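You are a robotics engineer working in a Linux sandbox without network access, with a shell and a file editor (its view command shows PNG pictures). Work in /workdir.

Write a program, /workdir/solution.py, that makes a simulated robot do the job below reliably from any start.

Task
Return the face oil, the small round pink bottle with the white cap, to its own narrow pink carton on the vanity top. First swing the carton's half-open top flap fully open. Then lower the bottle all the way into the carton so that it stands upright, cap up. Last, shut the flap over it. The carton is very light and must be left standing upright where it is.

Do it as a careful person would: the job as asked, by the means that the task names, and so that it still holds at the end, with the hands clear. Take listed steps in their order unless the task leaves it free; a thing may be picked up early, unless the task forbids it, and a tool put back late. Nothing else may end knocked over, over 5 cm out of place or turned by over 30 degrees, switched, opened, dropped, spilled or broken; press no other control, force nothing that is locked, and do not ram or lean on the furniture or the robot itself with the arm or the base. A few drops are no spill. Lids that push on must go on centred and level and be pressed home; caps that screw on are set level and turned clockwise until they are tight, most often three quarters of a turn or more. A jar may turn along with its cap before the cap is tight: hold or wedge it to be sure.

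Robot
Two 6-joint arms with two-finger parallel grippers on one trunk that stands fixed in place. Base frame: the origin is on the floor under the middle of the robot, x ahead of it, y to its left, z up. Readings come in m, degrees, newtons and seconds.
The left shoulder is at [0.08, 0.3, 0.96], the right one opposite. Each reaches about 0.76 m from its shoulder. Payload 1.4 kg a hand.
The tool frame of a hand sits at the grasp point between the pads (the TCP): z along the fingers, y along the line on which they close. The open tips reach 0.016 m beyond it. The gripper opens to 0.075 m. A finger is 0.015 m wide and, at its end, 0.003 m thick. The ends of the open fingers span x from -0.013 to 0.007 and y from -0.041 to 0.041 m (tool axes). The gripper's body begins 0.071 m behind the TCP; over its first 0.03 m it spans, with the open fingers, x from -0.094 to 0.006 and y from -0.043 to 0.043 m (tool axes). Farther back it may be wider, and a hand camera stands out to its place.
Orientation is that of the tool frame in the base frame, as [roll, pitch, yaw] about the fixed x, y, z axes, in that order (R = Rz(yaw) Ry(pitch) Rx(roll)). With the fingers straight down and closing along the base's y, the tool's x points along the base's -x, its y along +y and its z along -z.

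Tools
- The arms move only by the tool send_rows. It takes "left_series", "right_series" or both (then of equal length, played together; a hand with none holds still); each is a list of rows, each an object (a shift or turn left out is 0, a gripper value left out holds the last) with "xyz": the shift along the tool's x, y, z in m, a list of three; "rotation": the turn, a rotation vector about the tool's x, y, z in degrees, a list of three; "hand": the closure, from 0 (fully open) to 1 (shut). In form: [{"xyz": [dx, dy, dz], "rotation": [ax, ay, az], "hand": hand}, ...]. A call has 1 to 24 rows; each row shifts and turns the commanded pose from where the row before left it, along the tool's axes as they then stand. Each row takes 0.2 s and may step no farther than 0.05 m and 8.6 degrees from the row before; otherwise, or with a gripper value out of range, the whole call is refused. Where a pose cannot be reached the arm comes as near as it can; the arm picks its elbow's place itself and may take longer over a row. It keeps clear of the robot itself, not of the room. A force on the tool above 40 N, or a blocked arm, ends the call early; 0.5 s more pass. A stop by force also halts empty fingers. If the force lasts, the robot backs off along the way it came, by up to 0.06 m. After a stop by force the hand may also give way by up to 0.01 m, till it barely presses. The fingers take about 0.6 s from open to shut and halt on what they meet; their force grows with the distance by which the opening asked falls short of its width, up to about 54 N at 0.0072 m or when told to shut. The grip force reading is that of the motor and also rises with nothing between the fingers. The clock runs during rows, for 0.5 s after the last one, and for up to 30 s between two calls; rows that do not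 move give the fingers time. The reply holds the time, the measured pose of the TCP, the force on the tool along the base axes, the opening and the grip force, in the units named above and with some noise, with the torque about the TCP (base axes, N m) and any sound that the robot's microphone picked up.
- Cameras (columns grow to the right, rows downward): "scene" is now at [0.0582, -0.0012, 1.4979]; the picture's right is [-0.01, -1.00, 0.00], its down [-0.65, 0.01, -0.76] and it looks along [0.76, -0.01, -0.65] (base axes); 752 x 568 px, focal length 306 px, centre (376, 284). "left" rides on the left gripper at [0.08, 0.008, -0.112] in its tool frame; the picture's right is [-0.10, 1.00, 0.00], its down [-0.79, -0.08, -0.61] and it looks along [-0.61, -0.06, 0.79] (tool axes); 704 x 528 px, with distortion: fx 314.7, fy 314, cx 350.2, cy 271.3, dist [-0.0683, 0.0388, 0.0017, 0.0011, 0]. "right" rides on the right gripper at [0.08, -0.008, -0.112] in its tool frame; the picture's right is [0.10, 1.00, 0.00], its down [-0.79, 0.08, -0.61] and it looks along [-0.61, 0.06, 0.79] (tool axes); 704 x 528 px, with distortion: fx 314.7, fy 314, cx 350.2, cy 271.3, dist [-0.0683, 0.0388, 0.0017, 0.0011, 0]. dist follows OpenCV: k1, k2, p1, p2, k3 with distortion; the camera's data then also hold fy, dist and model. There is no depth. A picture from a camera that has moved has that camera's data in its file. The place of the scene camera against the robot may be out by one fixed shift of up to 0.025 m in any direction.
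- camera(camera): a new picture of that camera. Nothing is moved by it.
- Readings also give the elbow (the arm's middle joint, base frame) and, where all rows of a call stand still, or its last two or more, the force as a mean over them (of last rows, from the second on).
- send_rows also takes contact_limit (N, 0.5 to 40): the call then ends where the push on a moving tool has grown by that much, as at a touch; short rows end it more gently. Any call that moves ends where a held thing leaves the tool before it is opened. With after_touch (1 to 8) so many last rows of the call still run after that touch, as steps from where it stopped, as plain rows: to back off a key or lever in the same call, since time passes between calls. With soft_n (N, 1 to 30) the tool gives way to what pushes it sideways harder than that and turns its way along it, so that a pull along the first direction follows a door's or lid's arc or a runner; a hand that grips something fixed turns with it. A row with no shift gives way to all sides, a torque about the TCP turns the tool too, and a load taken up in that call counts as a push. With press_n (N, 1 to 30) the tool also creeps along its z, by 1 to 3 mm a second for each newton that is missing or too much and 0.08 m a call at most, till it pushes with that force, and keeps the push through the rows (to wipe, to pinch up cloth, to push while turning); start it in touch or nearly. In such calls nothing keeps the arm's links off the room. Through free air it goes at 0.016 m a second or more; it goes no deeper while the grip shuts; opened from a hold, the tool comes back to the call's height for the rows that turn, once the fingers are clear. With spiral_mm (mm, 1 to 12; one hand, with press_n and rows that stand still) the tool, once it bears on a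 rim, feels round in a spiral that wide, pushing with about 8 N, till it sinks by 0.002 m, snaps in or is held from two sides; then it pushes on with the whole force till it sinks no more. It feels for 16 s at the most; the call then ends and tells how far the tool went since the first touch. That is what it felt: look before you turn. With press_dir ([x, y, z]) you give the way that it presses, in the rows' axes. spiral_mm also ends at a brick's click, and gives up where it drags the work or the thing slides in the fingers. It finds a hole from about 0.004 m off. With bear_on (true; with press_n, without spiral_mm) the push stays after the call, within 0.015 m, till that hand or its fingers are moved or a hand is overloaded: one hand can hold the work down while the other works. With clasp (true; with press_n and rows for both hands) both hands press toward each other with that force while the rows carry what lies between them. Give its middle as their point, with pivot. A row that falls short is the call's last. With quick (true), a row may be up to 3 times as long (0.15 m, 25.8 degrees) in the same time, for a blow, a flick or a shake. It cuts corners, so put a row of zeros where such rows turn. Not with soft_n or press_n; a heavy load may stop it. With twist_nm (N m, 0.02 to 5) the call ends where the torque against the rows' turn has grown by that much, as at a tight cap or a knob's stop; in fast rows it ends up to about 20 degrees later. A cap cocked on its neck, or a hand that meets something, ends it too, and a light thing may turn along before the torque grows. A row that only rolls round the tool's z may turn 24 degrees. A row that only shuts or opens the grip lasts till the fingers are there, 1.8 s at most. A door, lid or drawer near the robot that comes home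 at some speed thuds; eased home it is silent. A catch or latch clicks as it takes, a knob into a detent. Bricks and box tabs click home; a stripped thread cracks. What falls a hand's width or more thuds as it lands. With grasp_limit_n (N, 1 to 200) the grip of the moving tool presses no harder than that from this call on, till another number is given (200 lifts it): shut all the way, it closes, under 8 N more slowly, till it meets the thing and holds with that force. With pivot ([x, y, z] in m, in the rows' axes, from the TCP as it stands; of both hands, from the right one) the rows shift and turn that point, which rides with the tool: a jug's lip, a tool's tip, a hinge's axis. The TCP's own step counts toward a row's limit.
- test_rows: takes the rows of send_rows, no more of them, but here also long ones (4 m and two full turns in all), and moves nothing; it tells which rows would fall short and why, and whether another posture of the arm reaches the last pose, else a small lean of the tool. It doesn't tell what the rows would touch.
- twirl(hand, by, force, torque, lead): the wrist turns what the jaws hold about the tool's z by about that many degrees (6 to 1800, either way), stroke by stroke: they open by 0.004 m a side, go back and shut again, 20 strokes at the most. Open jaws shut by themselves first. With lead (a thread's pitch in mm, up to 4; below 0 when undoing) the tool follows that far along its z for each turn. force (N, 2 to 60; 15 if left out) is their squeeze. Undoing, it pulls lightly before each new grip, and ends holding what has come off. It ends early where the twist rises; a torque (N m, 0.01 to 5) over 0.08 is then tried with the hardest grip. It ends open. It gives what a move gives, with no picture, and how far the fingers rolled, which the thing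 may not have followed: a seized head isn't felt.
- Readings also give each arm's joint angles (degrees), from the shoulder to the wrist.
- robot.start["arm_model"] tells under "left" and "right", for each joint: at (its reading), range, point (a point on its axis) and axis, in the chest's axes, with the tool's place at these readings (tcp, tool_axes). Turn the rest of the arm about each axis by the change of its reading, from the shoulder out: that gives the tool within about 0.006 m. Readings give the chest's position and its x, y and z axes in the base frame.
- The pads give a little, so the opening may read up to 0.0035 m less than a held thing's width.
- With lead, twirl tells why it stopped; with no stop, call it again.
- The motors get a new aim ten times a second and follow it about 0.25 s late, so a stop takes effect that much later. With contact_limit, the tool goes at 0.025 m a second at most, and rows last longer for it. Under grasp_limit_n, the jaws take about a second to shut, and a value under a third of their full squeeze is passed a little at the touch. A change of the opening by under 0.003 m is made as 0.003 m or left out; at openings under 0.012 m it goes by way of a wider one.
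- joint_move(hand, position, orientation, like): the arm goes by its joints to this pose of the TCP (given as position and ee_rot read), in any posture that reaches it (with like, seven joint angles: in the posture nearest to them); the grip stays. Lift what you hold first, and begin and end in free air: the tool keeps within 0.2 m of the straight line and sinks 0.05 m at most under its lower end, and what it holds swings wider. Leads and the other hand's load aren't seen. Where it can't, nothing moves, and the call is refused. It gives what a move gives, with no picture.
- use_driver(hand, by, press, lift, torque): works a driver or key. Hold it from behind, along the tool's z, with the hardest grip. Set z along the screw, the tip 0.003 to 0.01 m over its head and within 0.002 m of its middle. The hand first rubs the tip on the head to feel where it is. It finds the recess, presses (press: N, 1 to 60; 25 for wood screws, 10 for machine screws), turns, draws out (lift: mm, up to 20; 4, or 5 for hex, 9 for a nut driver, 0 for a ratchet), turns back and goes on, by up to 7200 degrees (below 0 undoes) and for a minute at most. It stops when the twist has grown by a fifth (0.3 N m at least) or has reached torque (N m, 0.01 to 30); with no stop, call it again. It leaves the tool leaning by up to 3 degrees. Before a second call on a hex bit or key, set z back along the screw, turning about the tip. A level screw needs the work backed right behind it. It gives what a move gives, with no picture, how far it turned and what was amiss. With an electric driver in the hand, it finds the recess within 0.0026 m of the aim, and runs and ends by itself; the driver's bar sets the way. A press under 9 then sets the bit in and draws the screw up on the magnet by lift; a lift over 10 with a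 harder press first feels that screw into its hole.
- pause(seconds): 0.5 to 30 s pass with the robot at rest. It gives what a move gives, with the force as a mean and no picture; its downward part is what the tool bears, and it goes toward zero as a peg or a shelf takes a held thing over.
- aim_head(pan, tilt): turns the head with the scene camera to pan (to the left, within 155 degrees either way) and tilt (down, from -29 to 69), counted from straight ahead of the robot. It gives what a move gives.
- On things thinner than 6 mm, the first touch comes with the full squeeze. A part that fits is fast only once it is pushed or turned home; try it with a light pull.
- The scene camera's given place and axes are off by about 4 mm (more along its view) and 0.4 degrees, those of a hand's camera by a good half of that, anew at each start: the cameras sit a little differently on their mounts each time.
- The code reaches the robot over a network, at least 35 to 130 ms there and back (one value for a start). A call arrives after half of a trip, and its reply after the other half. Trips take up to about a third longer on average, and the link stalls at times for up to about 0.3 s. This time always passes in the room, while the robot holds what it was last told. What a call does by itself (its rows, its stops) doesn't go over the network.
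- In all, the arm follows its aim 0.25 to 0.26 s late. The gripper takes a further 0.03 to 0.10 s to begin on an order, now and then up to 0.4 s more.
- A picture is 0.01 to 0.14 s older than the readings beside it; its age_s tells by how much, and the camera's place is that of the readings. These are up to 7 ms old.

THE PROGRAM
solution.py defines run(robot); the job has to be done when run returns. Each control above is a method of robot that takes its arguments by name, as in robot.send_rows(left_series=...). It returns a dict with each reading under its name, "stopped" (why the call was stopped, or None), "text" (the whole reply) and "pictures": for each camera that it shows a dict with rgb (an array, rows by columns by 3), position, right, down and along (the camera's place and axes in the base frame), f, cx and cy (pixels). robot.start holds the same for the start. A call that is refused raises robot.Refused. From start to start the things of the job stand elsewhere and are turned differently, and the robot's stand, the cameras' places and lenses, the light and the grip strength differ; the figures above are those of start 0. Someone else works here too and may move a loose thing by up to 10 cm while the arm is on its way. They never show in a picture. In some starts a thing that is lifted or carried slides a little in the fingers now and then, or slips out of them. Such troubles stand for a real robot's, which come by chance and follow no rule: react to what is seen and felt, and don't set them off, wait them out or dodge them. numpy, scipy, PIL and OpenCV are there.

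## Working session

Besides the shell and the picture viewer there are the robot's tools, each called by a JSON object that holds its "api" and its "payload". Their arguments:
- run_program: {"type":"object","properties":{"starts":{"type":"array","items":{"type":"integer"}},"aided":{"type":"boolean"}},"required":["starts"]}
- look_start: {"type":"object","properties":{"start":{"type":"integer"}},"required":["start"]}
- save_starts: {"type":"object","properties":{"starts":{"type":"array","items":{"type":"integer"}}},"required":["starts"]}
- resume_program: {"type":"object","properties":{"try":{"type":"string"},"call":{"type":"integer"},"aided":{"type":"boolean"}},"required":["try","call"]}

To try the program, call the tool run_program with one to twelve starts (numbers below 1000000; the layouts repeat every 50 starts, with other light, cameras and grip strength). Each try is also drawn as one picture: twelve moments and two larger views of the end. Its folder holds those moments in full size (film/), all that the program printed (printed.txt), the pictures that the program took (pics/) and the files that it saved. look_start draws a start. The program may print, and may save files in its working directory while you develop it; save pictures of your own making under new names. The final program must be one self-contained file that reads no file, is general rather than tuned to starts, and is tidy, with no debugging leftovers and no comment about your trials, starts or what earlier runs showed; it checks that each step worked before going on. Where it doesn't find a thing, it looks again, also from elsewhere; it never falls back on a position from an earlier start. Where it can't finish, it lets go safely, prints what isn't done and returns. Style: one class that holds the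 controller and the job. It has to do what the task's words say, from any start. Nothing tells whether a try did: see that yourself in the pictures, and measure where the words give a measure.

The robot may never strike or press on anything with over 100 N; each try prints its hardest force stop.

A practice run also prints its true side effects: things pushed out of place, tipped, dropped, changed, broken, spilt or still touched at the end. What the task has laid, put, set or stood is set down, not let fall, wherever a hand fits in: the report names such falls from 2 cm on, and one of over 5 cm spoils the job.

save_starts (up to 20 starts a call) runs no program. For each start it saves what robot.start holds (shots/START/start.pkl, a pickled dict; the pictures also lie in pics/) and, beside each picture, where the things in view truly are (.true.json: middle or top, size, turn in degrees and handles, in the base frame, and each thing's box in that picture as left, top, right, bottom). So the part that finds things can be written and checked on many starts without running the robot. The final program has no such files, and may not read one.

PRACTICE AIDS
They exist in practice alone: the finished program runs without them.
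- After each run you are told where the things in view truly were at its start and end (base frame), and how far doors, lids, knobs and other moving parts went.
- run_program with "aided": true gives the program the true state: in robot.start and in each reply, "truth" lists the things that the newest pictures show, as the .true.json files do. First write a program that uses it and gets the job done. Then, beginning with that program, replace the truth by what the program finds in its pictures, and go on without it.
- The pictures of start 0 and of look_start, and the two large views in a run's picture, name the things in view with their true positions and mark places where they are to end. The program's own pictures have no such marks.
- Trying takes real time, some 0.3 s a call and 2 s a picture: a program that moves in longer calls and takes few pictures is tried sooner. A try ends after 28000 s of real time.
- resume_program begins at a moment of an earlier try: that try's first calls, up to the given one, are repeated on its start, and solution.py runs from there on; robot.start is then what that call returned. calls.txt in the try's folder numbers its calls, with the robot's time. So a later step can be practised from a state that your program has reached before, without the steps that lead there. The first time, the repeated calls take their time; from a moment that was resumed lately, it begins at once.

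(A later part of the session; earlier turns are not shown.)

```bash
cd /workdir; cat > tab.py <<'E'
import json,pickle,glob,numpy as np
for i in range(50):
    t=json.load(open(f'shots/{i}/pics/000_scene.true.json'))['things']
    d={x['name']:x for x in t}
    s=pickle.load(open(f'shots/{i}/start.pkl','rb'))
    f=d.get('face oil box flap',{});b=d.get('face oil bottle',{});c=d.get('oil box',{});p=d.get('paper towel roll',{})
    hd=None
    if c: hd=(c['yaw']+90+180)%360-180
    print(i,'box',c.get('top'),'hinge',hd,'bot',b.get('centre'),'dist',round(np.linalg.norm(np.array(c['top'][:2])-b['centre'][:2]),3) if c and b else None,'towel',p.get('centre'),np.round(s['left_position'],2),np.round(s['right_position'],2),s['left_ee_rot'],s['pictures']['scene']['rgb'].shape,s['pictures']['left']['rgb'].shape,s['pictures']['left']['f'])
E
python3 tab.py
cat > mont.py <<'E'
import json,pickle,numpy as np,cv2
tiles=[]
for i in range(50):
    t=json.load(open(f'shots/{i}/pics/000_scene.true.json'))['things']
    d={x['name']:x for x in t}
    s=pickle.load(open(f'shots/{i}/start.pkl','rb'))
    p=s['pictures']['scene']; c=np.array(d['oil box']['top'])+[0,0,0.07]
    v=c-p['position']; u=p['cx']+p['f']*v@p['right']/(v@p['along']); w=p['cy']+p['f']*v@p['down']/(v@p['along'])
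    im=cv2.getRectSubPix(p['rgb'],(80,90),(u,w)); im=cv2.resize(im,None,fx=2.4,fy=2.4,interpolation=cv2.INTER_CUBIC)
    cv2.putText(im,str(i),(2,14),0,0.5,(255,0,0),1)
    tiles.append(im)
M=np.vstack([np.hstack(tiles[r*10:r*10+10]) for r in range(5)])
cv2.imwrite('m.png',M[...,::-1])
E
python3 mont.py
```

```text
0 box [0.517, -0.036, 0.882] hinge 5.0 bot [0.581, 0.128, 0.922] dist 0.176 towel [0.635, -0.25, 1.021] [0.31 0.3  0.88] [ 0.31 -0.3   0.88] [179.5, 0.2, 179.8] (568, 752, 3) (528, 704, 3) 314.7
1 box [0.542, -0.066, 0.882] hinge -180.0 bot [0.518, 0.158, 0.922] dist 0.225 towel [0.635, -0.2, 1.021] [0.31 0.3  0.89] [ 0.31 -0.3   0.88] [179.8, 0.6, 179.7] (568, 752, 3) (528, 704, 3) 314.7
2 box [0.532, 0.041, 0.882] hinge 34.0 bot [0.585, 0.109, 0.922] dist 0.086 towel [0.635, -0.2, 1.021] [0.31 0.3  0.88] [ 0.31 -0.3   0.88] [-179.6, 0.6, 179.5] (568, 752, 3) (528, 704, 3) 314.7
3 box [0.51, -0.015, 0.882] hinge -137.0 bot [0.542, 0.114, 0.922] dist 0.133 towel [0.585, -0.2, 1.021] [0.31 0.3  0.88] [ 0.3  -0.25  0.88] [179.6, 0.0, 179.9] (568, 752, 3) (528, 704, 3) 314.7
4 box [0.515, -0.043, 0.882] hinge -174.0 bot [0.629, 0.109, 0.922] dist 0.19 towel [0.635, -0.25, 1.021] [0.3  0.3  0.89] [ 0.31 -0.3   0.88] [179.4, -0.8, 179.5] (568, 752, 3) (528, 704, 3) 314.7
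5 box [0.583, -0.014, 0.882] hinge -68.0 bot [0.506, -0.014, 0.922] dist 0.077 towel [0.685, -0.25, 1.021] [0.4  0.3  0.89] [ 0.4  -0.3   0.88] [179.6, 0.2, -180.0] (568, 752, 3) (528, 704, 3) 314.7
6 box [0.566, -0.075, 0.882] hinge 49.0 bot [0.599, 0.024, 0.922] dist 0.104 towel [0.635, -0.25, 1.021] [0.3  0.3  0.89] [ 0.31 -0.3   0.88] [179.7, -0.7, 179.9] (568, 752, 3) (528, 704, 3) 314.7
7 box [0.475, -0.024, 0.882] hinge -85.0 bot [0.627, 0.117, 0.922] dist 0.207 towel [0.635, -0.25, 1.021] [0.31 0.3  0.88] [ 0.31 -0.3   0.88] [179.5, 0.3, 179.4] (568, 752, 3) (528, 704, 3) 314.7
8 box [0.604, -0.01, 0.882] hinge -124.0 bot [0.623, 0.075, 0.922] dist 0.087 towel [0.635, -0.2, 1.021] [0.31 0.3  0.89] [ 0.31 -0.3   0.88] [179.8, 0.2, 179.8] (568, 752, 3) (528, 704, 3) 314.7
9 box [0.631, 0.154, 0.882] hinge 85.0 bot [0.529, 0.088, 0.922] dist 0.121 towel None [0.31 0.3  0.88] [ 0.31 -0.3   0.88] [179.6, 0.7, 179.9] (568, 752, 3) (528, 704, 3) 314.7
10 box [0.619, 0.109, 0.882] hinge -119.0 bot [0.459, 0.094, 0.922] dist 0.161 towel None [0.31 0.3  0.88] [ 0.31 -0.3   0.88] [-179.6, 0.1, 179.4] (568, 752, 3) (528, 704, 3) 314.7
11 box [0.609, 0.057, 0.882] hinge 35.0 bot [0.448, 0.213, 0.922] dist 0.224 towel [0.635, -0.15, 1.021] [0.31 0.3  0.88] [ 0.31 -0.3   0.88] [-179.8, 0.2, -180.0] (568, 752, 3) (528, 704, 3) 314.7
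12 box [0.493, -0.045, 0.882] hinge 175.0 bot [0.528, 0.223, 0.922] dist 0.27 towel [0.585, -0.15, 1.021] [0.31 0.3  0.88] [ 0.3  -0.25  0.87] [179.7, 0.1, 180.0] (568, 752, 3) (528, 704, 3) 314.7
13 box [0.581, 0.015, 0.882] hinge 139.0 bot [0.575, -0.063, 0.922] dist 0.078 towel [0.585, -0.35, 1.021] [0.31 0.3  0.89] [ 0.3  -0.3   0.88] [179.5, 1.0, 179.4] (568, 752, 3) (528, 704, 3) 314.7
14 box [0.525, 0.092, 0.882] hinge 14.0 bot [0.444, -0.014, 0.922] dist 0.133 towel [0.585, -0.25, 1.021] [0.31 0.3  0.89] [ 0.31 -0.3   0.88] [179.6, 0.3, 179.5] (568, 752, 3) (528, 704, 3) 314.7
15 box [0.637, -0.034, 0.882] hinge 23.0 bot [0.533, 0.041, 0.922] dist 0.128 towel [0.635, -0.2, 1.021] [0.31 0.3  0.88] [ 0.31 -0.3   0.88] [179.6, 0.1, 179.9] (568, 752, 3) (528, 704, 3) 314.7
16 box [0.589, 0.135, 0.882] hinge 24.0 bot [0.522, 0.03, 0.922] dist 0.125 towel [0.635, -0.2, 1.021] [0.31 0.3  0.88] [ 0.31 -0.3   0.88] [-179.6, 0.3, 179.7] (568, 752, 3) (528, 704, 3) 314.7
17 box [0.485, -0.123, 0.882] hinge -165.0 bot [0.43, 0.044, 0.922] dist 0.176 towel [0.585, -0.25, 1.021] [0.31 0.3  0.89] [ 0.31 -0.3   0.88] [-179.5, 0.6, 179.1] (568, 752, 3) (528, 704, 3) 314.7
18 box [0.603, 0.185, 0.882] hinge 20.0 bot [0.435, 0.172, 0.922] dist 0.169 towel None [0.3  0.3  0.89] [ 0.31 -0.3   0.88] [-179.6, -0.2, 179.6] (568, 752, 3) (528, 704, 3) 314.7
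19 box [0.535, 0.055, 0.882] hinge 140.0 bot [0.464, 0.136, 0.922] dist 0.108 towel [0.635, -0.2, 1.021] [0.31 0.3  0.88] [ 0.31 -0.3   0.89] [-179.6, 0.2, 179.8] (568, 752, 3) (528, 704, 3) 314.7
20 box [0.643, -0.031, 0.882] hinge 83.0 bot [0.462, -0.001, 0.922] dist 0.183 towel [0.635, -0.3, 1.021] [0.31 0.3  0.88] [ 0.31 -0.3   0.88] [-179.8, 0.1, 179.5] (568, 752, 3) (528, 704, 3) 314.7
21 box [0.584, -0.005, 0.882] hinge -56.0 bot [0.561, 0.167, 0.922] dist 0.174 towel [0.635, -0.2, 1.021] [0.31 0.3  0.88] [ 0.31 -0.3   0.88] [179.8, 0.1, -179.9] (568, 752, 3) (528, 704, 3) 314.7
22 box [0.557, -0.046, 0.882] hinge 152.0 bot [0.502, 0.151, 0.922] dist 0.205 towel [0.685, -0.2, 1.021] [0.39 0.3  0.89] [ 0.3  -0.3   0.88] [-179.5, -0.8, 179.5] (568, 752, 3) (528, 704, 3) 314.7
23 box [0.511, 0.06, 0.882] hinge -127.0 bot [0.416, 0.099, 0.922] dist 0.103 towel [0.585, -0.15, 1.021] [0.31 0.3  0.88] [ 0.3  -0.24  0.87] [179.6, 0.1, 179.5] (568, 752, 3) (528, 704, 3) 314.7
24 box [0.604, 0.105, 0.882] hinge -65.0 bot [0.621, 0.164, 0.922] dist 0.061 towel [0.635, -0.2, 1.021] [0.31 0.3  0.89] [ 0.31 -0.3   0.88] [-179.7, 0.4, 179.4] (568, 752, 3) (528, 704, 3) 314.7
25 box [0.532, -0.095, 0.882] hinge 172.0 bot [0.499, 0.054, 0.922] dist 0.153 towel [0.585, -0.2, 1.021] [0.31 0.3  0.88] [ 0.3  -0.24  0.88] [179.3, 0.3, 179.5] (568, 752, 3) (528, 704, 3) 314.7
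26 box [0.526, 0.079, 0.882] hinge -112.0 bot [0.547, 0.226, 0.922] dist 0.148 towel [0.585, -0.15, 1.021] [0.31 0.3  0.88] [ 0.3  -0.24  0.87] [-179.6, 0.3, -179.9] (568, 752, 3) (528, 704, 3) 314.7
27 box [0.616, -0.111, 0.882] hinge 134.0 bot [0.496, -0.047, 0.922] dist 0.136 towel [0.635, -0.25, 1.021] [0.31 0.3  0.88] [ 0.31 -0.3   0.88] [-179.7, 0.0, 179.9] (568, 752, 3) (528, 704, 3) 314.7
28 box [0.597, -0.006, 0.882] hinge 156.0 bot [0.454, 0.051, 0.922] dist 0.154 towel [0.585, -0.2, 1.021] [0.31 0.3  0.89] [ 0.3  -0.25  0.88] [179.5, 0.2, 179.4] (568, 752, 3) (528, 704, 3) 314.7
29 box [0.624, -0.015, 0.882] hinge -83.0 bot [0.53, 0.157, 0.922] dist 0.196 towel [0.735, -0.2, 1.021] [0.4  0.3  0.89] [ 0.4  -0.3   0.88] [-179.5, 0.2, 179.5] (568, 752, 3) (528, 704, 3) 314.7
30 box [0.506, -0.109, 0.882] hinge 144.0 bot [0.516, -0.014, 0.922] dist 0.096 towel [0.635, -0.25, 1.021] [0.31 0.3  0.88] [ 0.3  -0.3   0.88] [179.7, 0.0, 180.0] (568, 752, 3) (528, 704, 3) 314.7
31 box [0.529, -0.122, 0.882] hinge 40.0 bot [0.577, 0.008, 0.922] dist 0.139 towel [0.585, -0.25, 1.021] [0.5  0.3  0.88] [ 0.31 -0.3   0.88] [179.5, -0.2, 179.4] (568, 752, 3) (528, 704, 3) 314.7
32 box [0.487, -0.038, 0.882] hinge -175.0 bot [0.464, 0.106, 0.922] dist 0.146 towel [0.635, -0.25, 1.021] [0.31 0.3  0.89] [ 0.31 -0.3   0.88] [179.7, 0.0, 179.8] (568, 752, 3) (528, 704, 3) 314.7
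33 box [0.619, 0.045, 0.882] hinge 144.0 bot [0.542, -0.038, 0.922] dist 0.113 towel [0.635, -0.3, 1.021] [0.3  0.3  0.89] [ 0.31 -0.3   0.89] [-179.7, -0.7, 179.6] (568, 752, 3) (528, 704, 3) 314.7
34 box [0.501, -0.044, 0.882] hinge -105.0 bot [0.599, 0.007, 0.922] dist 0.11 towel [0.585, -0.25, 1.021] [0.31 0.3  0.88] [ 0.3  -0.3   0.88] [179.4, 0.4, 179.3] (568, 752, 3) (528, 704, 3) 314.7
35 box [0.544, -0.011, 0.882] hinge -90.0 bot [0.486, 0.039, 0.922] dist 0.077 towel [0.585, -0.25, 1.021] [0.31 0.3  0.89] [ 0.31 -0.3   0.89] [-179.7, 0.1, 180.0] (568, 752, 3) (528, 704, 3) 314.7
36 box [0.585, -0.081, 0.882] hinge -32.0 bot [0.594, 0.025, 0.922] dist 0.106 towel [0.635, -0.2, 1.021] [0.31 0.3  0.89] [ 0.31 -0.3   0.88] [-179.7, 0.2, 179.4] (568, 752, 3) (528, 704, 3) 314.7
37 box [0.597, 0.017, 0.882] hinge -54.0 bot [0.499, 0.057, 0.922] dist 0.106 towel None [0.31 0.3  0.88] [ 0.31 -0.3   0.88] [-180.0, 0.4, -179.9] (568, 752, 3) (528, 704, 3) 314.7
38 box [0.498, 0.051, 0.882] hinge -162.0 bot [0.467, 0.117, 0.922] dist 0.073 towel [0.635, -0.2, 1.021] [0.3  0.3  0.89] [ 0.31 -0.3   0.88] [179.7, -0.8, 179.5] (568, 752, 3) (528, 704, 3) 314.7
39 box [0.53, 0.077, 0.882] hinge -46.0 bot [0.466, 0.177, 0.922] dist 0.119 towel [0.635, -0.2, 1.021] [0.3  0.3  0.89] [ 0.31 -0.3   0.88] [-179.5, -0.7, -179.9] (568, 752, 3) (528, 704, 3) 314.7
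40 box [0.592, -0.114, 0.882] hinge 119.0 bot [0.624, -0.038, 0.922] dist 0.082 towel [0.635, -0.25, 1.021] [0.31 0.3  0.89] [ 0.31 -0.3   0.88] [-179.6, 0.5, 179.6] (568, 752, 3) (528, 704, 3) 314.7
41 box [0.511, 0.024, 0.882] hinge -32.0 bot [0.598, 0.174, 0.922] dist 0.173 towel [0.635, -0.2, 1.021] [0.31 0.3  0.88] [ 0.31 -0.3   0.88] [179.6, 0.3, 179.6] (568, 752, 3) (528, 704, 3) 314.7
42 box [0.5, -0.039, 0.882] hinge 35.0 bot [0.446, 0.135, 0.922] dist 0.182 towel [0.635, -0.2, 1.021] [0.31 0.3  0.89] [ 0.31 -0.3   0.89] [179.6, 0.4, 179.4] (568, 752, 3) (528, 704, 3) 314.7
43 box [0.614, -0.018, 0.882] hinge -57.0 bot [0.603, 0.167, 0.922] dist 0.185 towel [0.635, -0.15, 1.021] [0.31 0.3  0.89] [ 0.31 -0.3   0.88] [-179.7, 0.7, -179.9] (568, 752, 3) (528, 704, 3) 314.7
44 box [0.572, -0.077, 0.882] hinge -180.0 bot [0.559, 0.079, 0.922] dist 0.157 towel [0.635, -0.3, 1.021] [0.31 0.3  0.89] [ 0.31 -0.3   0.88] [179.7, 0.2, 179.9] (568, 752, 3) (528, 704, 3) 314.7
45 box [0.559, -0.009, 0.882] hinge 138.0 bot [0.462, 0.155, 0.922] dist 0.191 towel [0.635, -0.2, 1.021] [0.31 0.3  0.88] [ 0.31 -0.3   0.88] [179.6, 0.0, -180.0] (568, 752, 3) (528, 704, 3) 314.7
46 box [0.642, -0.097, 0.882] hinge 94.0 bot [0.426, 0.016, 0.922] dist 0.244 towel [0.635, -0.3, 1.021] [0.31 0.3  0.88] [ 0.3  -0.3   0.88] [179.5, 0.3, -179.9] (568, 752, 3) (528, 704, 3) 314.7
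47 box [0.58, 0.094, 0.882] hinge 147.0 bot [0.5, 0.064, 0.922] dist 0.085 towel [0.585, -0.15, 1.021] [0.31 0.3  0.88] [ 0.3  -0.25  0.87] [-179.7, 0.2, 179.4] (568, 752, 3) (528, 704, 3) 314.7
48 box [0.588, 0.149, 0.882] hinge -53.0 bot [0.546, 0.059, 0.922] dist 0.099 towel [0.585, -0.15, 1.021] [0.31 0.3  0.88] [ 0.3  -0.24  0.88] [179.5, 0.3, 179.7] (568, 752, 3) (528, 704, 3) 314.7
49 box [0.508, -0.032, 0.882] hinge -23.0 bot [0.584, 0.088, 0.922] dist 0.142 towel [0.635, -0.2, 1.021] [0.31 0.3  0.89] [ 0.31 -0.3   0.88] [179.6, -0.1, 179.5] (568, 752, 3) (528, 704, 3) 314.7
```

View /workdir/m.png

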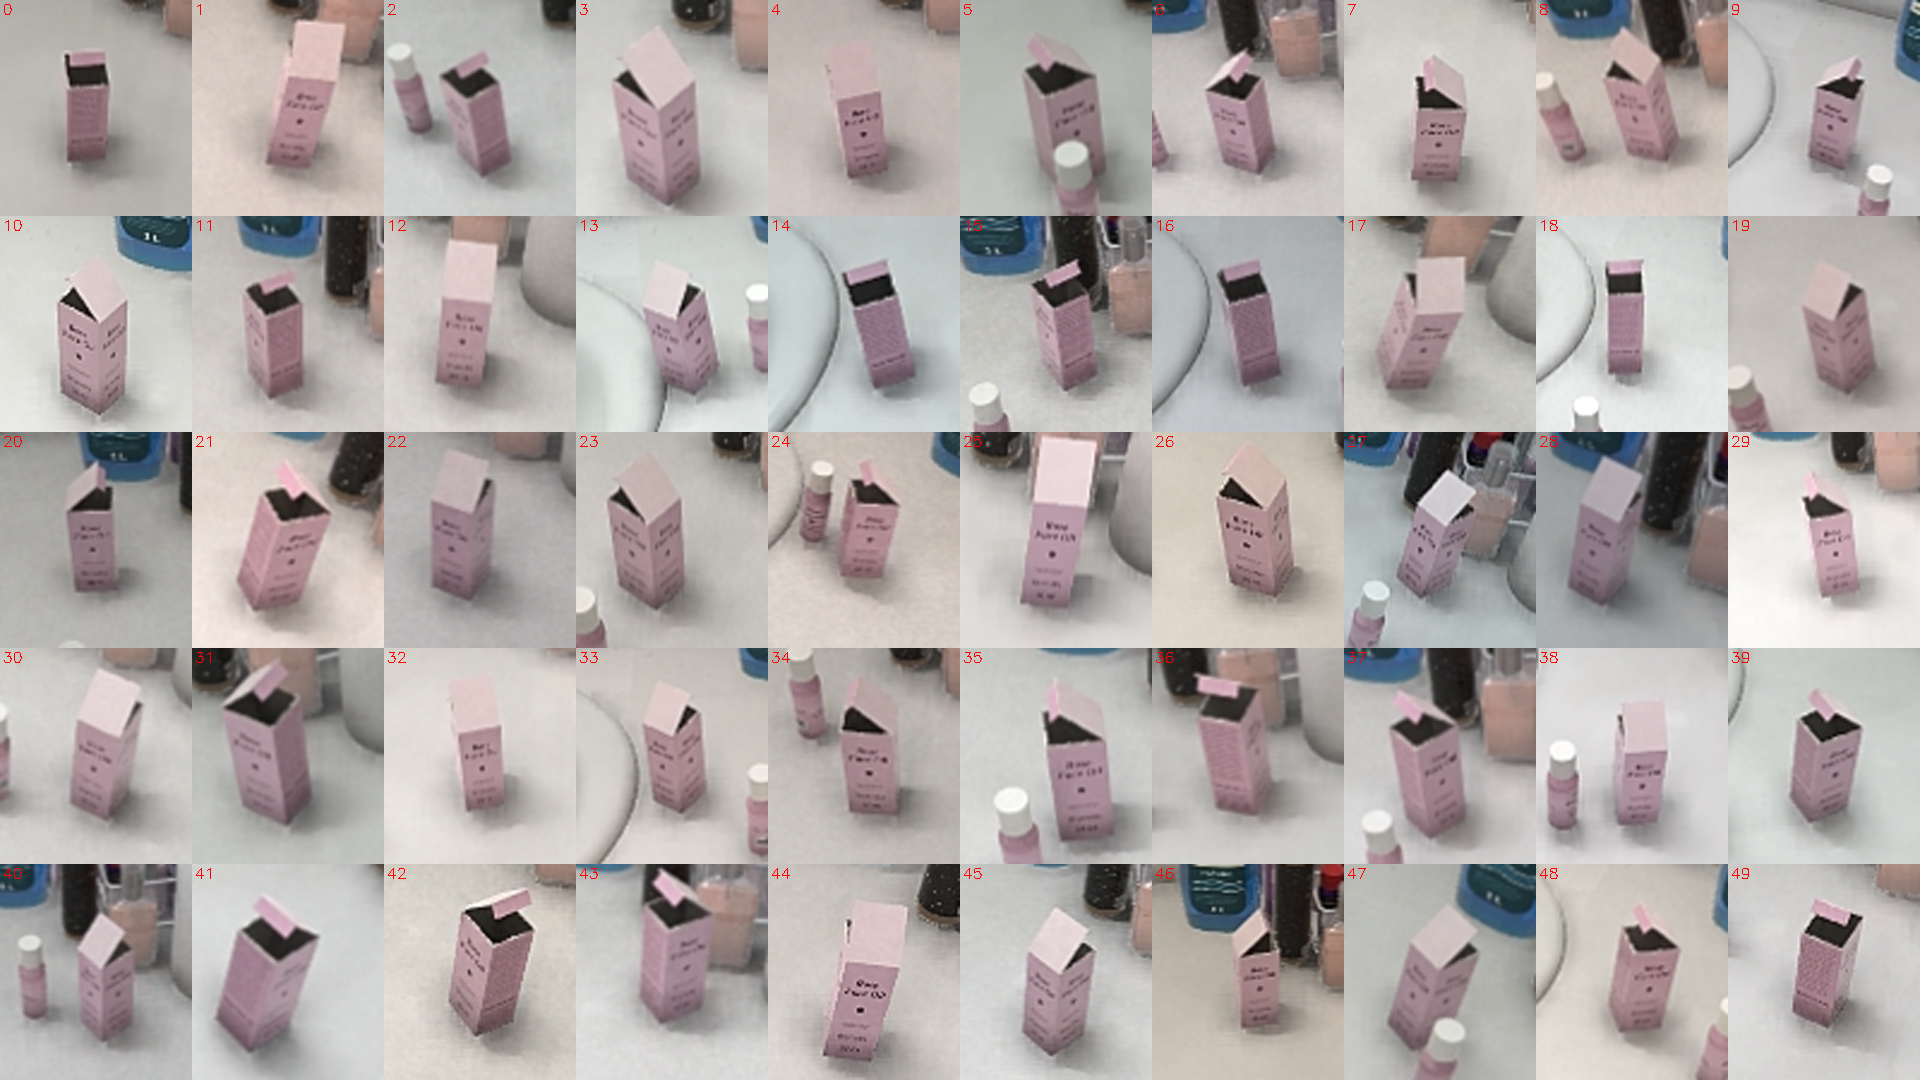

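```bash
mkdir -p /workdir/dev && cd /workdir/dev && cat > kin.py <<'E'
import numpy as np
from scipy.spatial.transform import Rotation as Rot
UP=np.array([0,0,1.0])
def unit(v): return np.asarray(v,float)/np.linalg.norm(v)
def rotv(v): return Rot.from_rotvec(v).as_matrix()
def tool(az,pitch,roll=0.0):
    """fingers head along azimuth az, pitch deg up from straight down, rolled about tool z"""
    a,t=np.radians([az,pitch]); h=np.array([np.cos(a),np.sin(a),0])
    z=np.sin(t)*h-np.cos(t)*UP; x=-np.cos(t)*h-np.sin(t)*UP
    return np.column_stack([x,np.cross(z,x),z])@rotv([0,0,np.radians(roll)])
def ik(hand,p,R):
    """returns (q1,q2,q3,q4,q5,q6), stretch; model angles"""
    s=1 if hand=='left' else -1
    W=p-0.1666*R[:,2]-0.0435*R[:,0]-np.array([0.06,0.3*s,0.96])
    q1=np.arctan2(W[1],W[0]); h=np.array([np.cos(q1),np.sin(q1),0]); n=np.cross(UP,h)
    z=R[:,2]; d=unit([z@h,z[2]]); q5=np.arcsin(np.clip(z@n,-1,1))
    J=np.array([W@h-0.02,W[2]])-0.0738*d; L=np.linalg.norm(J)
    a,b=0.264,0.2522
    c=np.clip((L*L-a*a-b*b)/(2*a*b),-1,1); bend=np.arccos(c)
    q2=np.arctan2(J[0],J[1])-np.arctan2(b*np.sin(bend),a+b*np.cos(bend))
    q4=np.arctan2(d[0],d[1])-q2-bend
    a5=-d[1]*h+d[0]*UP
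    q6=np.arctan2(R[:,1]@a5,-R[:,0]@a5)
    return np.degrees([q1,q2,bend+np.radians(13.7),q4-np.radians(13.97),q5,q6]),L
def fk_model(m,q):
    R=np.eye(3);t=np.zeros(3)
    for ax,pt,a0,a in zip(m['axis'],m['point'],m['at'],q):
        if np.linalg.norm(ax)<.5: continue
        r=rotv(unit(ax)*np.radians(a-a0)); pt=np.array(pt)
        t=t+R@(pt-r@pt); R=R@r
    return R@m['tcp']+t+[0,0,0.96],R@np.array(m['tool_axes']).T
if __name__=='__main__':
    import pickle,json
    s=pickle.load(open('../shots/0/start.pkl','rb'))
    for hand in('left','right'):
        m=s['arm_model'][hand]
        q=[20,50,0,70,10,110,30]
        p,R=fk_model(m,q); print(hand,ik(hand,p,R))
    for i in range(50):
        d={x['name']:x for x in json.load(open(f'../shots/{i}/pics/000_scene.true.json'))['things']}
        c=np.array(d['oil box']['top']);b=np.array(d['face oil bottle']['centre'])
        out=[]
        for hand,sg in(('left',1),('right',-1)):
            def need(xy,z):
                az=np.degrees(np.arctan2(xy[1]-0.3*sg,xy[0]-0.06))
                for t in range(0,100):
                    if ik(hand,np.array([xy[0],xy[1],z]),tool(az,t))[1]<0.505: return t
            out.append((need(c,1.105),need(c,1.0),need(b,0.98)))
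        print(i,out)
E
python3 kin.py; pip list 2>/dev/null | head -40
```

```text
left (array([-20.03390119,  49.93975643,  70.13094122,   9.66466624,
        20.02788107, -30.01852066]), np.float64(0.4548971723315103))
right (array([ 20.03965417,  49.97909166,  70.0721397 ,   9.68810587,
       -20.02351609,  30.02102854]), np.float64(0.45502227126841177))
0 [(52, 38, 32), (46, 30, 59)]
1 [(59, 46, 17), (47, 32, 53)]
2 [(47, 32, 34), (55, 41, 57)]
3 [(49, 35, 25), (46, 31, 50)]
4 [(53, 39, 43), (45, 29, 66)]
5 [(60, 47, 31), (58, 44, 28)]
6 [(64, 51, 44), (50, 35, 49)]
7 [(45, 30, 42), (41, 24, 67)]
8 [(64, 50, 44), (62, 48, 60)]
9 [(57, 43, 25), (91, 77, 44)]
10 [(57, 43, 10), (79, 66, 35)]
11 [(59, 45, 0), (70, 57, 52)]
12 [(50, 35, 16), (41, 25, 67)]
13 [(57, 44, 49), (60, 47, 36)]
14 [(42, 26, 21), (60, 47, 17)]
15 [(72, 59, 30), (65, 52, 39)]
16 [(50, 36, 29), (77, 64, 36)]
17 [(58, 45, 11), (34, 16, 23)]
18 [(50, 36, 0), (90, 77, 43)]
19 [(47, 32, 7), (57, 43, 41)]
20 [(73, 60, 22), (67, 54, 22)]
21 [(60, 46, 26), (59, 45, 62)]
22 [(60, 46, 14), (51, 36, 49)]
23 [(43, 27, 0), (54, 40, 29)]
24 [(54, 40, 38), (75, 62, 75)]
25 [(61, 48, 23), (43, 27, 35)]
26 [(44, 28, 20), (59, 45, 71)]
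27 [(78, 66, 34), (56, 42, 23)]
28 [(62, 49, 14), (61, 47, 28)]
29 [(68, 55, 20), (65, 52, 55)]
30 [(59, 46, 33), (38, 21, 30)]
31 [(65, 51, 41), (41, 25, 43)]
32 [(48, 34, 10), (41, 25, 37)]
33 [(61, 48, 40), (70, 57, 32)]
34 [(51, 37, 46), (43, 27, 47)]
35 [(54, 40, 22), (52, 37, 31)]
36 [(68, 55, 43), (53, 38, 48)]
37 [(60, 46, 22), (63, 50, 36)]
38 [(41, 25, 10), (51, 37, 39)]
39 [(44, 29, 4), (59, 45, 48)]
40 [(74, 61, 55), (52, 37, 47)]
41 [(46, 30, 33), (50, 36, 71)]
42 [(50, 36, 3), (43, 27, 39)]
43 [(66, 53, 34), (63, 49, 71)]
44 [(66, 52, 31), (51, 36, 48)]
45 [(56, 42, 5), (54, 40, 44)]
46 [(82, 69, 14), (62, 48, 18)]
47 [(51, 37, 22), (69, 56, 37)]
48 [(49, 35, 31), (79, 66, 44)]
49 [(51, 36, 35), (45, 29, 54)]
```

```bash
cd /workdir/dev && cat > base.py <<'E'
import numpy as np, pickle, cv2
from scipy.spatial.transform import Rotation as Rot
UP=np.array([0,0,1.0])
def unit(v): return np.asarray(v,float)/np.linalg.norm(v)
def rotv(v): return Rot.from_rotvec(v).as_matrix()
def logr(R): return Rot.from_matrix(R).as_rotvec()
def tool(az,pitch,roll=0.0):
    a,t=np.radians([az,pitch]); h=np.array([np.cos(a),np.sin(a),0])
    z=np.sin(t)*h-np.cos(t)*UP; x=-np.cos(t)*h-np.sin(t)*UP
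    return np.column_stack([x,np.cross(z,x),z])@rotv([0,0,np.radians(roll)])
class Dev:
    def __init__(s,robot):
        s.r=robot; s.last=robot.start; s.cmd={h:s.pose(h) for h in('left','right')}; s.log=[]
    def pose(s,h,rep=None):
        rep=rep or s.last
        return np.array(rep[h+'_position']),Rot.from_euler('xyz',rep[h+'_ee_rot'],degrees=True).as_matrix()
    def go(s,h,p,R=None,hand=None,step=0.03,rest=0,**kw):
        p0,R0=s.cmd[h]; R=R0 if R is None else R; p=np.array(p,float)
        w=logr(R0.T@R); n=max(1,int(np.ceil(max(np.linalg.norm(p-p0)/step,np.degrees(np.linalg.norm(w))/7))))
        rows=[]
        for i in range(n):
            Ri=R0@rotv(w*i/n); row={'xyz':(Ri.T@(p-p0)/n).tolist(),'rotation':np.degrees(w/n).tolist()}
            if hand is not None: row['hand']=hand
            rows.append(row)
        rows+=[{}]*rest
        for i in range(0,len(rows),24):
            s.last=s.r.send_rows(**{h+'_series':rows[i:i+24]},**kw)
        s.cmd[h]=(p,R); q,Q=s.pose(h)
        print(h,'cmd',p.round(4),'err mm',((q-p)*1e3).round(1),'rot',np.degrees(logr(Q@R.T)).round(1),'F',s.last[h+'_ft_force'],'open',s.last[h+'_opening'],s.last[h+'_gripper_force'],s.last['stopped'],list(s.last.get('pictures',{})))
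        return s.last
    def shot(s,cam,tag):
        rep=s.r.camera(camera=cam); pic=rep['pictures'][cam]
        s.log.append(dict(tag=tag,cam=cam,pic=pic,rep={k:v for k,v in rep.items() if k!='pictures'}))
        return rep
    def save(s): pickle.dump(s.log,open('log.pkl','wb'))
    def truth(s,rep=None):
        t=(rep or s.last).get('truth'); 
        if isinstance(t,dict): t=t.get('things',t)
        return {x['name']:x for x in t or []}
E
cat > e1.py <<'E'
def run(robot):
    d=Dev(robot)
    print(d.truth().keys())
    d.go('left',[0.31,0.3,1.08],tool(-10,20))
    print(d.last['text']); print(d.last.keys())
    d.go('right',[0.31,-0.3,1.08],tool(10,20))
    d.go('left',[0.46,0.03,1.06],tool(-35,35))
    r=d.shot('left','l1'); print(r['text'],r.keys())
    d.go('right',[0.44,-0.10,1.06],tool(30,35))
    d.shot('right','r1'); d.shot('scene','s1')
    for k in range(3): d.go('right',d.cmd['right'][0])
    for k in range(5): d.go('right',d.cmd['right'][0]+[0,0,0.002])
    for k in range(5): d.go('right',d.cmd['right'][0]+[0,0.002,0])
    for k in range(5): d.go('right',d.cmd['right'][0]-[0,0.002,0])
    for k in range(5): d.go('right',d.cmd['right'][0]-[0,0,0.002])
    d.go('right',[0.40,-0.15,1.12],tool(60,50))
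    d.go('left',[0.44,-0.04,1.12],tool(-35,55))
    d.shot('right','r2'); d.shot('left','l2'); d.shot('scene','s2')
    d.go('left',[0.44,-0.04,1.12],tool(-35,55),hand=1,rest=4)
    d.shot('right','r3'); d.shot('left','l3')
    d.save()
E
cat base.py e1.py > ../solution.py
```

```text
(no output)
```

{"api": "run_program", "payload": {"starts": [0], "aided": true}}

```text
start 0: the program ran to its end; ended at 34 s after 38 calls; force stops 0; side effects: none; picture: runs/005_start0/film.png
truly, at the start (base frame, m): face oil box flap middle [0.521, -0.036, 1.009], turned to 45.0 degrees (shut 0.0, open 160.0); face oil bottle middle [0.581, 0.128, 0.922], turned 168.0 degrees; oil box top [0.517, -0.036, 0.882], turned -85.0 degrees; mirror cord middle [0.441, -0.467, 0.887]; mirror light knob middle [0.509, -0.365, 0.918], turned to 0.0 degrees (shut 0.0, open 90.0); makeup mirror middle [0.538, -0.408, 1.03], turned -146.0 degrees; right vanity drawer middle [0.572, -0.383, 0.752], slid to 0.0 (shut 0.0, open 0.36); tissue box middle [0.466, -0.58, 0.936], turned -90.0 degrees; face oil cap middle [0.581, 0.128, 0.971], turned 168.0 degrees; face oil box middle [0.517, -0.036, 0.936], turned -85.0 degrees; mirror plug middle [0.592, -0.501, 0.888], turned -108.0 degrees; paper towel roll middle [0.635, -0.25, 1.021], turned 110.0 degrees; rose mist bottle middle [0.664, -0.392, 0.933], turned -125.0 degrees; cat toy pack middle [0.556, -0.588, 0.964], turned -98.0 degrees; rose mist cap middle [0.664, -0.392, 0.992], turned -125.0 degrees; makeup mirror head middle [0.538, -0.408, 1.173], turned to 37.0 degrees (shut -20.0, open 200.0)
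truly, at the end (base frame, m): face oil box flap middle [0.521, -0.036, 1.009], turned to 45.0 degrees (shut 0.0, open 160.0); face oil bottle middle [0.581, 0.128, 0.922], turned 168.0 degrees; oil box top [0.517, -0.036, 0.882], turned -85.0 degrees; face oil box middle [0.517, -0.036, 0.936], turned -85.0 degrees; face oil cap middle [0.581, 0.128, 0.971], turned 168.0 degrees; paper towel roll middle [0.635, -0.25, 1.021], turned 110.0 degrees; pink lotion spray button middle [0.688, -0.164, 1.006], slid to -0.0 (shut 0.0, open 0.005); pink lotion cap middle [0.688, -0.164, 0.998], turned -96.0 degrees; makeup mirror head middle [0.538, -0.408, 1.173], turned to 37.0 degrees (shut -20.0, open 200.0); mirror light knob middle [0.509, -0.365, 0.918], turned to 0.0 degrees (shut 0.0, open 90.0); black body mist cap middle [0.743, -0.11, 1.062], turned -102.0 degrees; black body mist spray button middle [0.743, -0.11, 1.068], slid to -0.0 (shut 0.0, open 0.005); pink lotion bottle middle [0.688, -0.164, 0.937], turned -96.0 degrees; black body mist bottle middle [0.743, -0.11, 0.968], turned -102.0 degrees; makeup mirror middle [0.538, -0.408, 1.03], turned -146.0 degrees; rose mist cap middle [0.664, -0.392, 0.992], turned -125.0 degrees
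truly, parts that move: face oil box flap turns from 0 (shut) to 160 (open) degrees: 45 at the start, 45 to 45 on the way, 45 at the end; mirror light knob turns from 0 (shut) to 90 (open) degrees: 0 at the start, 0 to 0 on the way, 0 at the end; right vanity drawer slides from 0 (shut) to 360 (open) mm: 0 at the start, 0 to 0 on the way, 0 at the end; makeup mirror head turns from -20 (shut) to 200 (open) degrees: 37 at the start, 37 to 37 on the way, 37 at the end; eye wash box flap turns from 0 (shut) to 160 (open) degrees: -0 at the start, -0 to -0 on the way, -0 at the end; pink lotion spray button slides from 0 (shut) to 5 (open) mm: -0 at the start, -0 to -0 on the way, -0 at the end; black body mist spray button slides from 0 (shut) to 5 (open) mm: -0 at the start, -0 to -0 on the way, -0 at the end
m [-6.  -7.9 -4.5] rot [-0.8  1.6 -0.7] F [-4.6, -4.2, -4.4] open 0.075 0.1 None []
right cmd [ 0.44  -0.1    1.068] err mm [-5.9 -8.2 -5.8] rot [-1.2  1.7 -0.7] F [-8.0, -5.5, -7.0] open 0.075 0.0 None []
right cmd [ 0.44 -0.1   1.07] err mm [-6.6 -8.8 -7. ] rot [-1.3  2.  -0.7] F [-5.1, -4.2, -4.9] open 0.075 0.2 None []
right cmd [ 0.44  -0.098  1.07 ] err mm [ -6.4 -10.7  -6.7] rot [-1.5  2.  -0.8] F [-4.5, -5.3, -4.9] open 0.075 0.0 None []
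right cmd [ 0.44  -0.096  1.07 ] err mm [ -6.4 -12.5  -6.6] rot [-1.5  1.9 -1. ] F [-3.4, -5.3, -2.7] open 0.0747 0.1 None []
right cmd [ 0.44  -0.094  1.07 ] err mm [ -5.8 -14.1  -5.9] rot [-1.9  1.8 -1. ] F [-4.5, -5.9, -4.7] open 0.0747 0.0 None []
right cmd [ 0.44  -0.092  1.07 ] err mm [ -5.7 -15.5  -5.6] rot [-2.1  1.8 -1.2] F [-1.7, -4.6, -2.3] open 0.0747 0.1 None []
right cmd [ 0.44 -0.09  1.07] err mm [ -5.6 -17.1  -5.5] rot [-2.2  1.7 -1.4] F [-5.0, -6.7, -4.9] open 0.0747 0.0 None []
right cmd [ 0.44  -0.092  1.07 ] err mm [ -5.5 -15.3  -5.3] rot [-2.2  1.7 -1.4] F [-2.3, -4.3, -1.4] open 0.0747 0.1 None []
right cmd [ 0.44  -0.094  1.07 ] err mm [ -5.4 -13.4  -5.3] rot [-2.2  1.7 -1.4] F [-0.6, -2.9, 0.7] open 0.0747 0.1 None []
right cmd [ 0.44  -0.096  1.07 ] err mm [ -5.2 -11.7  -5.2] rot [-2.2  1.7 -1.4] F [1.6, -0.9, 2.1] open 0.0747 0.1 None []
right cmd [ 0.44  -0.098  1.07 ] err mm [-4.6 -9.7 -5.4] rot [-2.   1.7 -1.1] F [2.5, 1.1, 3.3] open 0.075 0.0 None []
right cmd [ 0.44 -0.1   1.07] err mm [-4.3 -7.7 -5.5] rot [-1.8  1.7 -1. ] F [3.6, 1.9, 2.7] open 0.075 0.1 None []
right cmd [ 0.44  -0.1    1.068] err mm [-3.9 -7.5 -3.9] rot [-1.7  1.5 -1. ] F [2.7, 2.2, 3.3] open 0.075 0.0 None []
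right cmd [ 0.44  -0.1    1.066] err mm [-2.9 -6.7 -2.9] rot [-1.3  1.1 -0.9] F [1.9, 0.4, 4.1] open 0.075 0.1 None []
right cmd [ 0.44  -0.1    1.064] err mm [-2.7 -6.3 -1.1] rot [-1.2  1.1 -0.7] F [2.5, 0.3, 3.2] open 0.075 0.1 None []
right cmd [ 0.44  -0.1    1.062] err mm [-2.  -5.6 -0.1] rot [-1.   0.8 -0.7] F [3.4, -0.3, 3.6] open 0.075 0.0 None []
right cmd [ 0.44 -0.1   1.06] err mm [-1.6 -5.5 -0.3] rot [-0.9  0.7 -0.7] F [2.2, 0.7, 3.9] open 0.075 0.1 None []
right cmd [ 0.4  -0.15  1.12] err mm [ 1.6  0.6 -3.5] rot [-0.1  0.4 -0.2] F [-3.2, 1.8, -3.7] open 0.075 0.2 None []
left cmd [ 0.44 -0.04  1.12] err mm [-0.5 -0.1 -4.8] rot [0.5 0.7 0. ] F [-0.7, 1.5, -2.7] open 0.075 0.0 None []
left cmd [ 0.44 -0.04  1.12] err mm [-0.3  0.1 -4.5] rot [0.5 0.7 0. ] F [-0.2, -0.6, -1.0] open 0.0 37.2 None []
```

```bash
cd /workdir/runs/005_start0; ls . pics; head -60 printed.txt | cut -c1-250; head -12 calls.txt | cut -c1-200
```

```text
.:
calls.txt
film
film.png
log.pkl
pics
printed.txt
solution.py

pics:
000_left.json
000_left.png
000_right.json
000_right.png
000_scene.json
000_scene.png
005_left.json
005_left.png
007_right.json
007_right.png
008_scene.json
008_scene.png
037_right.json
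037_right.png
038_left.json
038_left.png
040_scene.json
040_scene.png
042_right.json
042_right.png
043_left.json
043_left.png
dict_keys(['face oil box flap', 'face oil bottle', 'oil box', 'mirror cord', 'mirror light knob', 'makeup mirror', 'right vanity drawer', 'tissue box', 'face oil cap', 'face oil box', 'mirror plug', 'paper towel roll', 'rose mist bottle', 'cat toy pa
left cmd [0.31 0.3  1.08] err mm [-0.6  0.5 -4.3] rot [0.3 0.7 0.4] F [0.4, -1.2, -2.0] open 0.075 0.0 None []
time: 2.0
left_position: [0.3094, 0.3005, 1.0757]
left_ee_rot: [179.8, 19.3, 170.3]
left_ft_force: [0.4, -1.2, -2.0]
left_moment: [0.06, -0.07, 0.08]
left_opening: 0.075
left_gripper_force: 0.0
left_joint angles: [-0.6, -9.0, 0.0, 90.3, 79.6, 86.8, -9.7]
left_elbow: [0.0389, 0.2999, 1.2209]
right_position: [0.3073, -0.3003, 0.8847]
right_ee_rot: [179.6, 0.4, 179.9]
right_ft_force: [0.0, -0.1, 0.1]
right_moment: [-0.01, -0.02, 0.01]
right_opening: 0.075
right_gripper_force: 0.2
right_joint angles: [-0.3, 7.9, 0.0, 118.3, 53.4, 89.6, -0.2]
right_elbow: [0.1159, -0.3002, 1.221]
left joints allow a turn about the tool's z of: [110.0, -140.0]
chest position: [-0.0, -0.0002, 0.96]
chest axes: [[1.0, 0.0, 0.0], [0.0, 1.0, 0.0], [0.0, 0.0, 1.0]]
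head pan, tilt: [-0.7, 40.8]
dict_keys(['stopped', 'text', 'time', 'left_position', 'left_ee_rot', 'left_ft_force', 'left_moment', 'left_opening', 'left_gripper_force', 'left_joint angles', 'left_elbow', 'right_position', 'right_ee_rot', 'right_ft_force', 'right_moment', 'right_
right cmd [ 0.31 -0.3   1.08] err mm [ 0.8 -1.  -3.6] rot [-0.1  0.7  0.1] F [-0.8, 1.6, -3.3] open 0.075 0.1 None []
left cmd [0.46 0.03 1.06] err mm [-2.6  4.3  0.9] rot [-0.3  0.1  0.5] F [-8.7, 5.7, -7.1] open 0.075 0.1 None []
taken dict_keys(['stopped', 'text', 'taken', 'truth', 'pictures'])
right cmd [ 0.44 -0.1   1.06] err mm [-5.1 -7.1  0.3] rot [-0.3  0.8 -0.8] F [-4.4, -5.5, -1.7] open 0.075 0.0 None []
right cmd [ 0.44 -0.1   1.06] err mm [-5.1 -7.   0.4] rot [-0.3  0.8 -0.8] F [-4.3, -4.3, -3.8] open 0.075 0.1 None []
right cmd [ 0.44 -0.1   1.06] err mm [-5.  -7.   0.4] rot [-0.3  0.8 -0.8] F [-4.5, -4.5, -3.2] open 0.075 0.0 None []
right cmd [ 0.44 -0.1   1.06] err mm [-5.  -7.   0.5] rot [-0.3  0.7 -0.8] F [-4.9, -4.3, -3.0] open 0.075 0.1 None []
right cmd [ 0.44  -0.1    1.062] err mm [-5.  -7.1 -1.4] rot [-0.4  0.9 -0.7] F [-4.6, -4.8, -3.7] open 0.075 0.0 None []
right cmd [ 0.44  -0.1    1.064] err mm [-5.5 -7.6 -3. ] rot [-0.6  1.3 -0.7] F [-6.4, -5.4, -5.1] open 0.075 0.1 None []
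right cmd [ 0.44  -0.1    1.066] err mm [-6.  -7.9 -4.5] rot [-0.8  1.6 -0.7] F [-4.6, -4.2, -4.4] open 0.075 0.1 None []
right cmd [ 0.44  -0.1    1.068] err mm [-5.9 -8.2 -5.8] rot [-1.2  1.7 -0.7] F [-8.0, -5.5, -7.0] open 0.075 0.0 None []
right cmd [ 0.44 -0.1   1.07] err mm [-6.6 -8.8 -7. ] rot [-1.3  2.  -0.7] F [-5.1, -4.2, -4.9] open 0.075 0.2 None []
right cmd [ 0.44  -0.098  1.07 ] err mm [ -6.4 -10.7  -6.7] rot [-1.5  2.  -0.8] F [-4.5, -5.3, -4.9] open 0.075 0.0 None []
right cmd [ 0.44  -0.096  1.07 ] err mm [ -6.4 -12.5  -6.6] rot [-1.5  1.9 -1. ] F [-3.4, -5.3, -2.7] open 0.0747 0.1 None []
right cmd [ 0.44  -0.094  1.07 ] err mm [ -5.8 -14.1  -5.9] rot [-1.9  1.8 -1. ] F [-4.5, -5.9, -4.7] open 0.0747 0.0 None []
right cmd [ 0.44  -0.092  1.07 ] err mm [ -5.7 -15.5  -5.6] rot [-2.1  1.8 -1.2] F [-1.7, -4.6, -2.3] open 0.0747 0.1 None []
right cmd [ 0.44 -0.09  1.07] err mm [ -5.6 -17.1  -5.5] rot [-2.2  1.7 -1.4] F [-5.0, -6.7, -4.9] open 0.0747 0.0 None []
right cmd [ 0.44  -0.092  1.07 ] err mm [ -5.5 -15.3  -5.3] rot [-2.2  1.7 -1.4] F [-2.3, -4.3, -1.4] open 0.0747 0.1 None []
right cmd [ 0.44  -0.094  1.07 ] err mm [ -5.4 -13.4  -5.3] rot [-2.2  1.7 -1.4] F [-0.6, -2.9, 0.7] open 0.0747 0.1 None []
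right cmd [ 0.44  -0.096  1.07 ] err mm [ -5.2 -11.7  -5.2] rot [-2.2  1.7 -1.4] F [1.6, -0.9, 2.1] open 0.0747 0.1 None []
right cmd [ 0.44  -0.098  1.07 ] err mm [-4.6 -9.7 -5.4] rot [-2.   1.7 -1.1] F [2.5, 1.1, 3.3] open 0.075 0.0 None []
right cmd [ 0.44 -0.1   1.07] err mm [-4.3 -7.7 -5.5] rot [-1.8  1.7 -1. ] F [3.6, 1.9, 2.7] open 0.075 0.1 None []
right cmd [ 0.44  -0.1    1.068] err mm [-3.9 -7.5 -3.9] rot [-1.7  1.5 -1. ] F [2.7, 2.2, 3.3] open 0.075 0.0 None []
right cmd [ 0.44  -0.1    1.066] err mm [-2.9 -6.7 -2.9] rot [-1.3  1.1 -0.9] F [1.9, 0.4, 4.1] open 0.075 0.1 None []
right cmd [ 0.44  -0.1    1.064] err mm [-2.7 -6.3 -1.1] rot [-1.2  1.1 -0.7] F [2.5, 0.3, 3.2] open 0.075 0.1 None []
right cmd [ 0.44  -0.1    1.062] err mm [-2.  -5.6 -0.1] rot [-1.   0.8 -0.7] F [3.4, -0.3, 3.6] open 0.075 0.0 None []
right cmd [ 0.44 -0.1   1.06] err mm [-1.6 -5.5 -0.3] rot [-0.9  0.7 -0.7] F [2.2, 0.7, 3.9] open 0.075 0.1 None []
right cmd [ 0.4  -0.15  1.12] err mm [ 1.6  0.6 -3.5] rot [-0.1  0.4 -0.2] F [-3.2, 1.8, -3.7] open 0.075 0.2 None []
left cmd [ 0.44 -0.04  1.12] err mm [-0.5 -0.1 -4.8] rot [0.5 0.7 0. ] F [-0.7, 1.5, -2.7] open 0.075 0.0 None []
left cmd [ 0.44 -0.04  1.12] err mm [-0.3  0.1 -4.5] rot [0.5 0.7 0. ] F [-0.2, -0.6, -1.0] open 0.0 37.2 None []
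1 2.0 s send_rows
2 4.0 s send_rows
3 6.8 s send_rows
4 6.9 s camera
5 9.2 s send_rows
6 9.3 s camera
7 9.4 s camera
8 10.2 s send_rows
9 11.0 s send_rows
10 11.8 s send_rows
11 12.6 s send_rows
12 13.4 s send_rows
```

View /workdir/runs/005_start0/film.png

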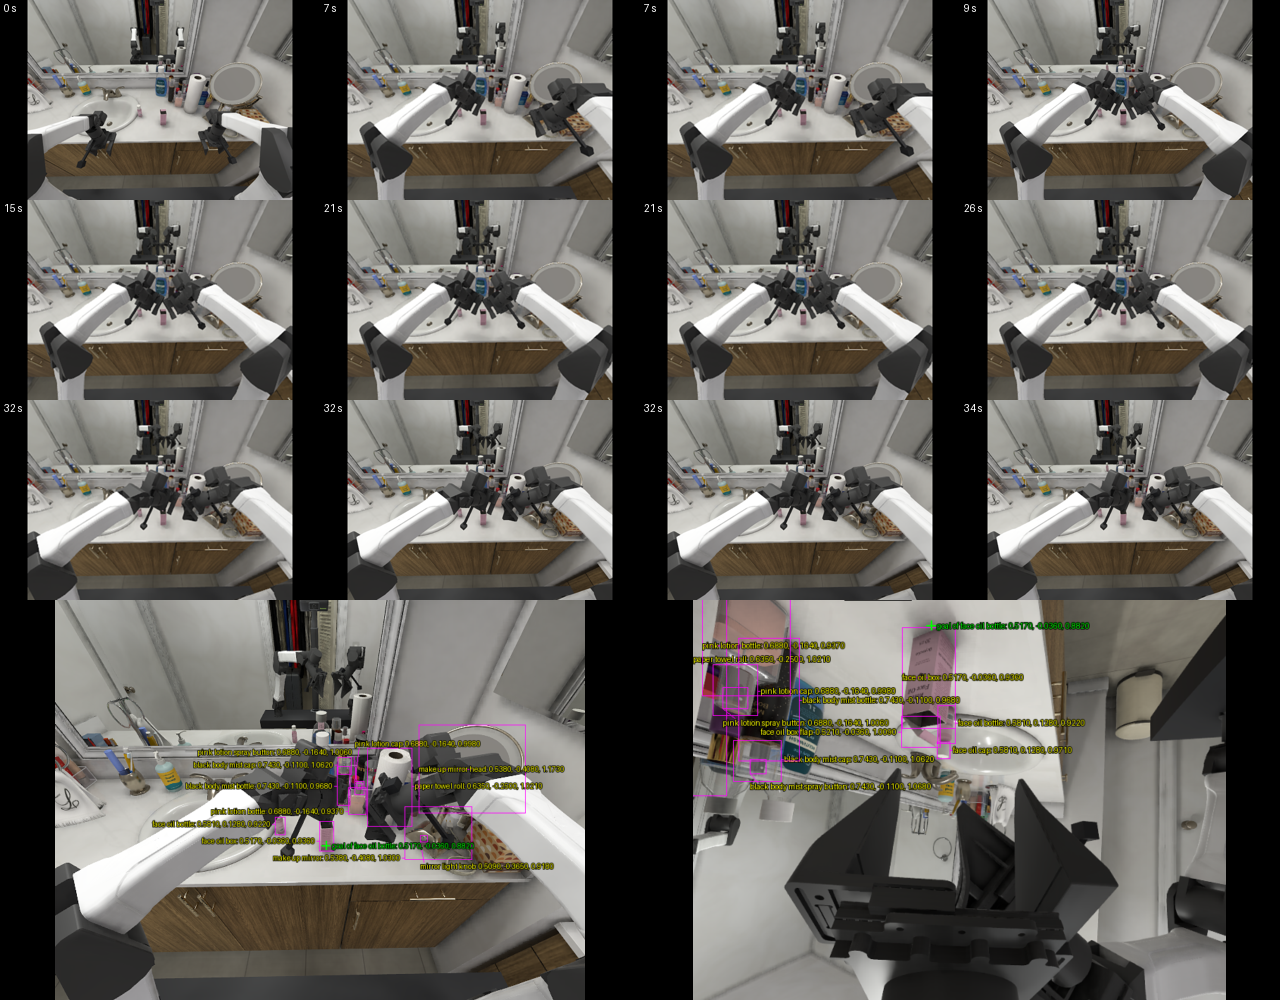

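```bash
cd /workdir/runs/005_start0/pics; python3 -c "
import cv2,numpy as np
a=[cv2.imread(f) for f in ['005_left.png','007_right.png','042_right.png','043_left.png']]
cv2.imwrite('/workdir/m.png',np.vstack([np.hstack(a[:2]),np.hstack(a[2:])]))"; cat 005_left.json
```

```text
{"position": [0.3543, 0.1137, 1.1075], "right": [0.6274, 0.7769, 0.0524], "down": [0.1983, -0.2245, 0.9541], "along": [0.753, -0.5882, -0.2949], "f": 314.7, "cx": 350.2, "cy": 271.3, "fy": 314.0, "dist": [-0.0683, 0.0388, 0.0017, 0.0011, 0], "model": "radial", "age_s": 0.035}
```

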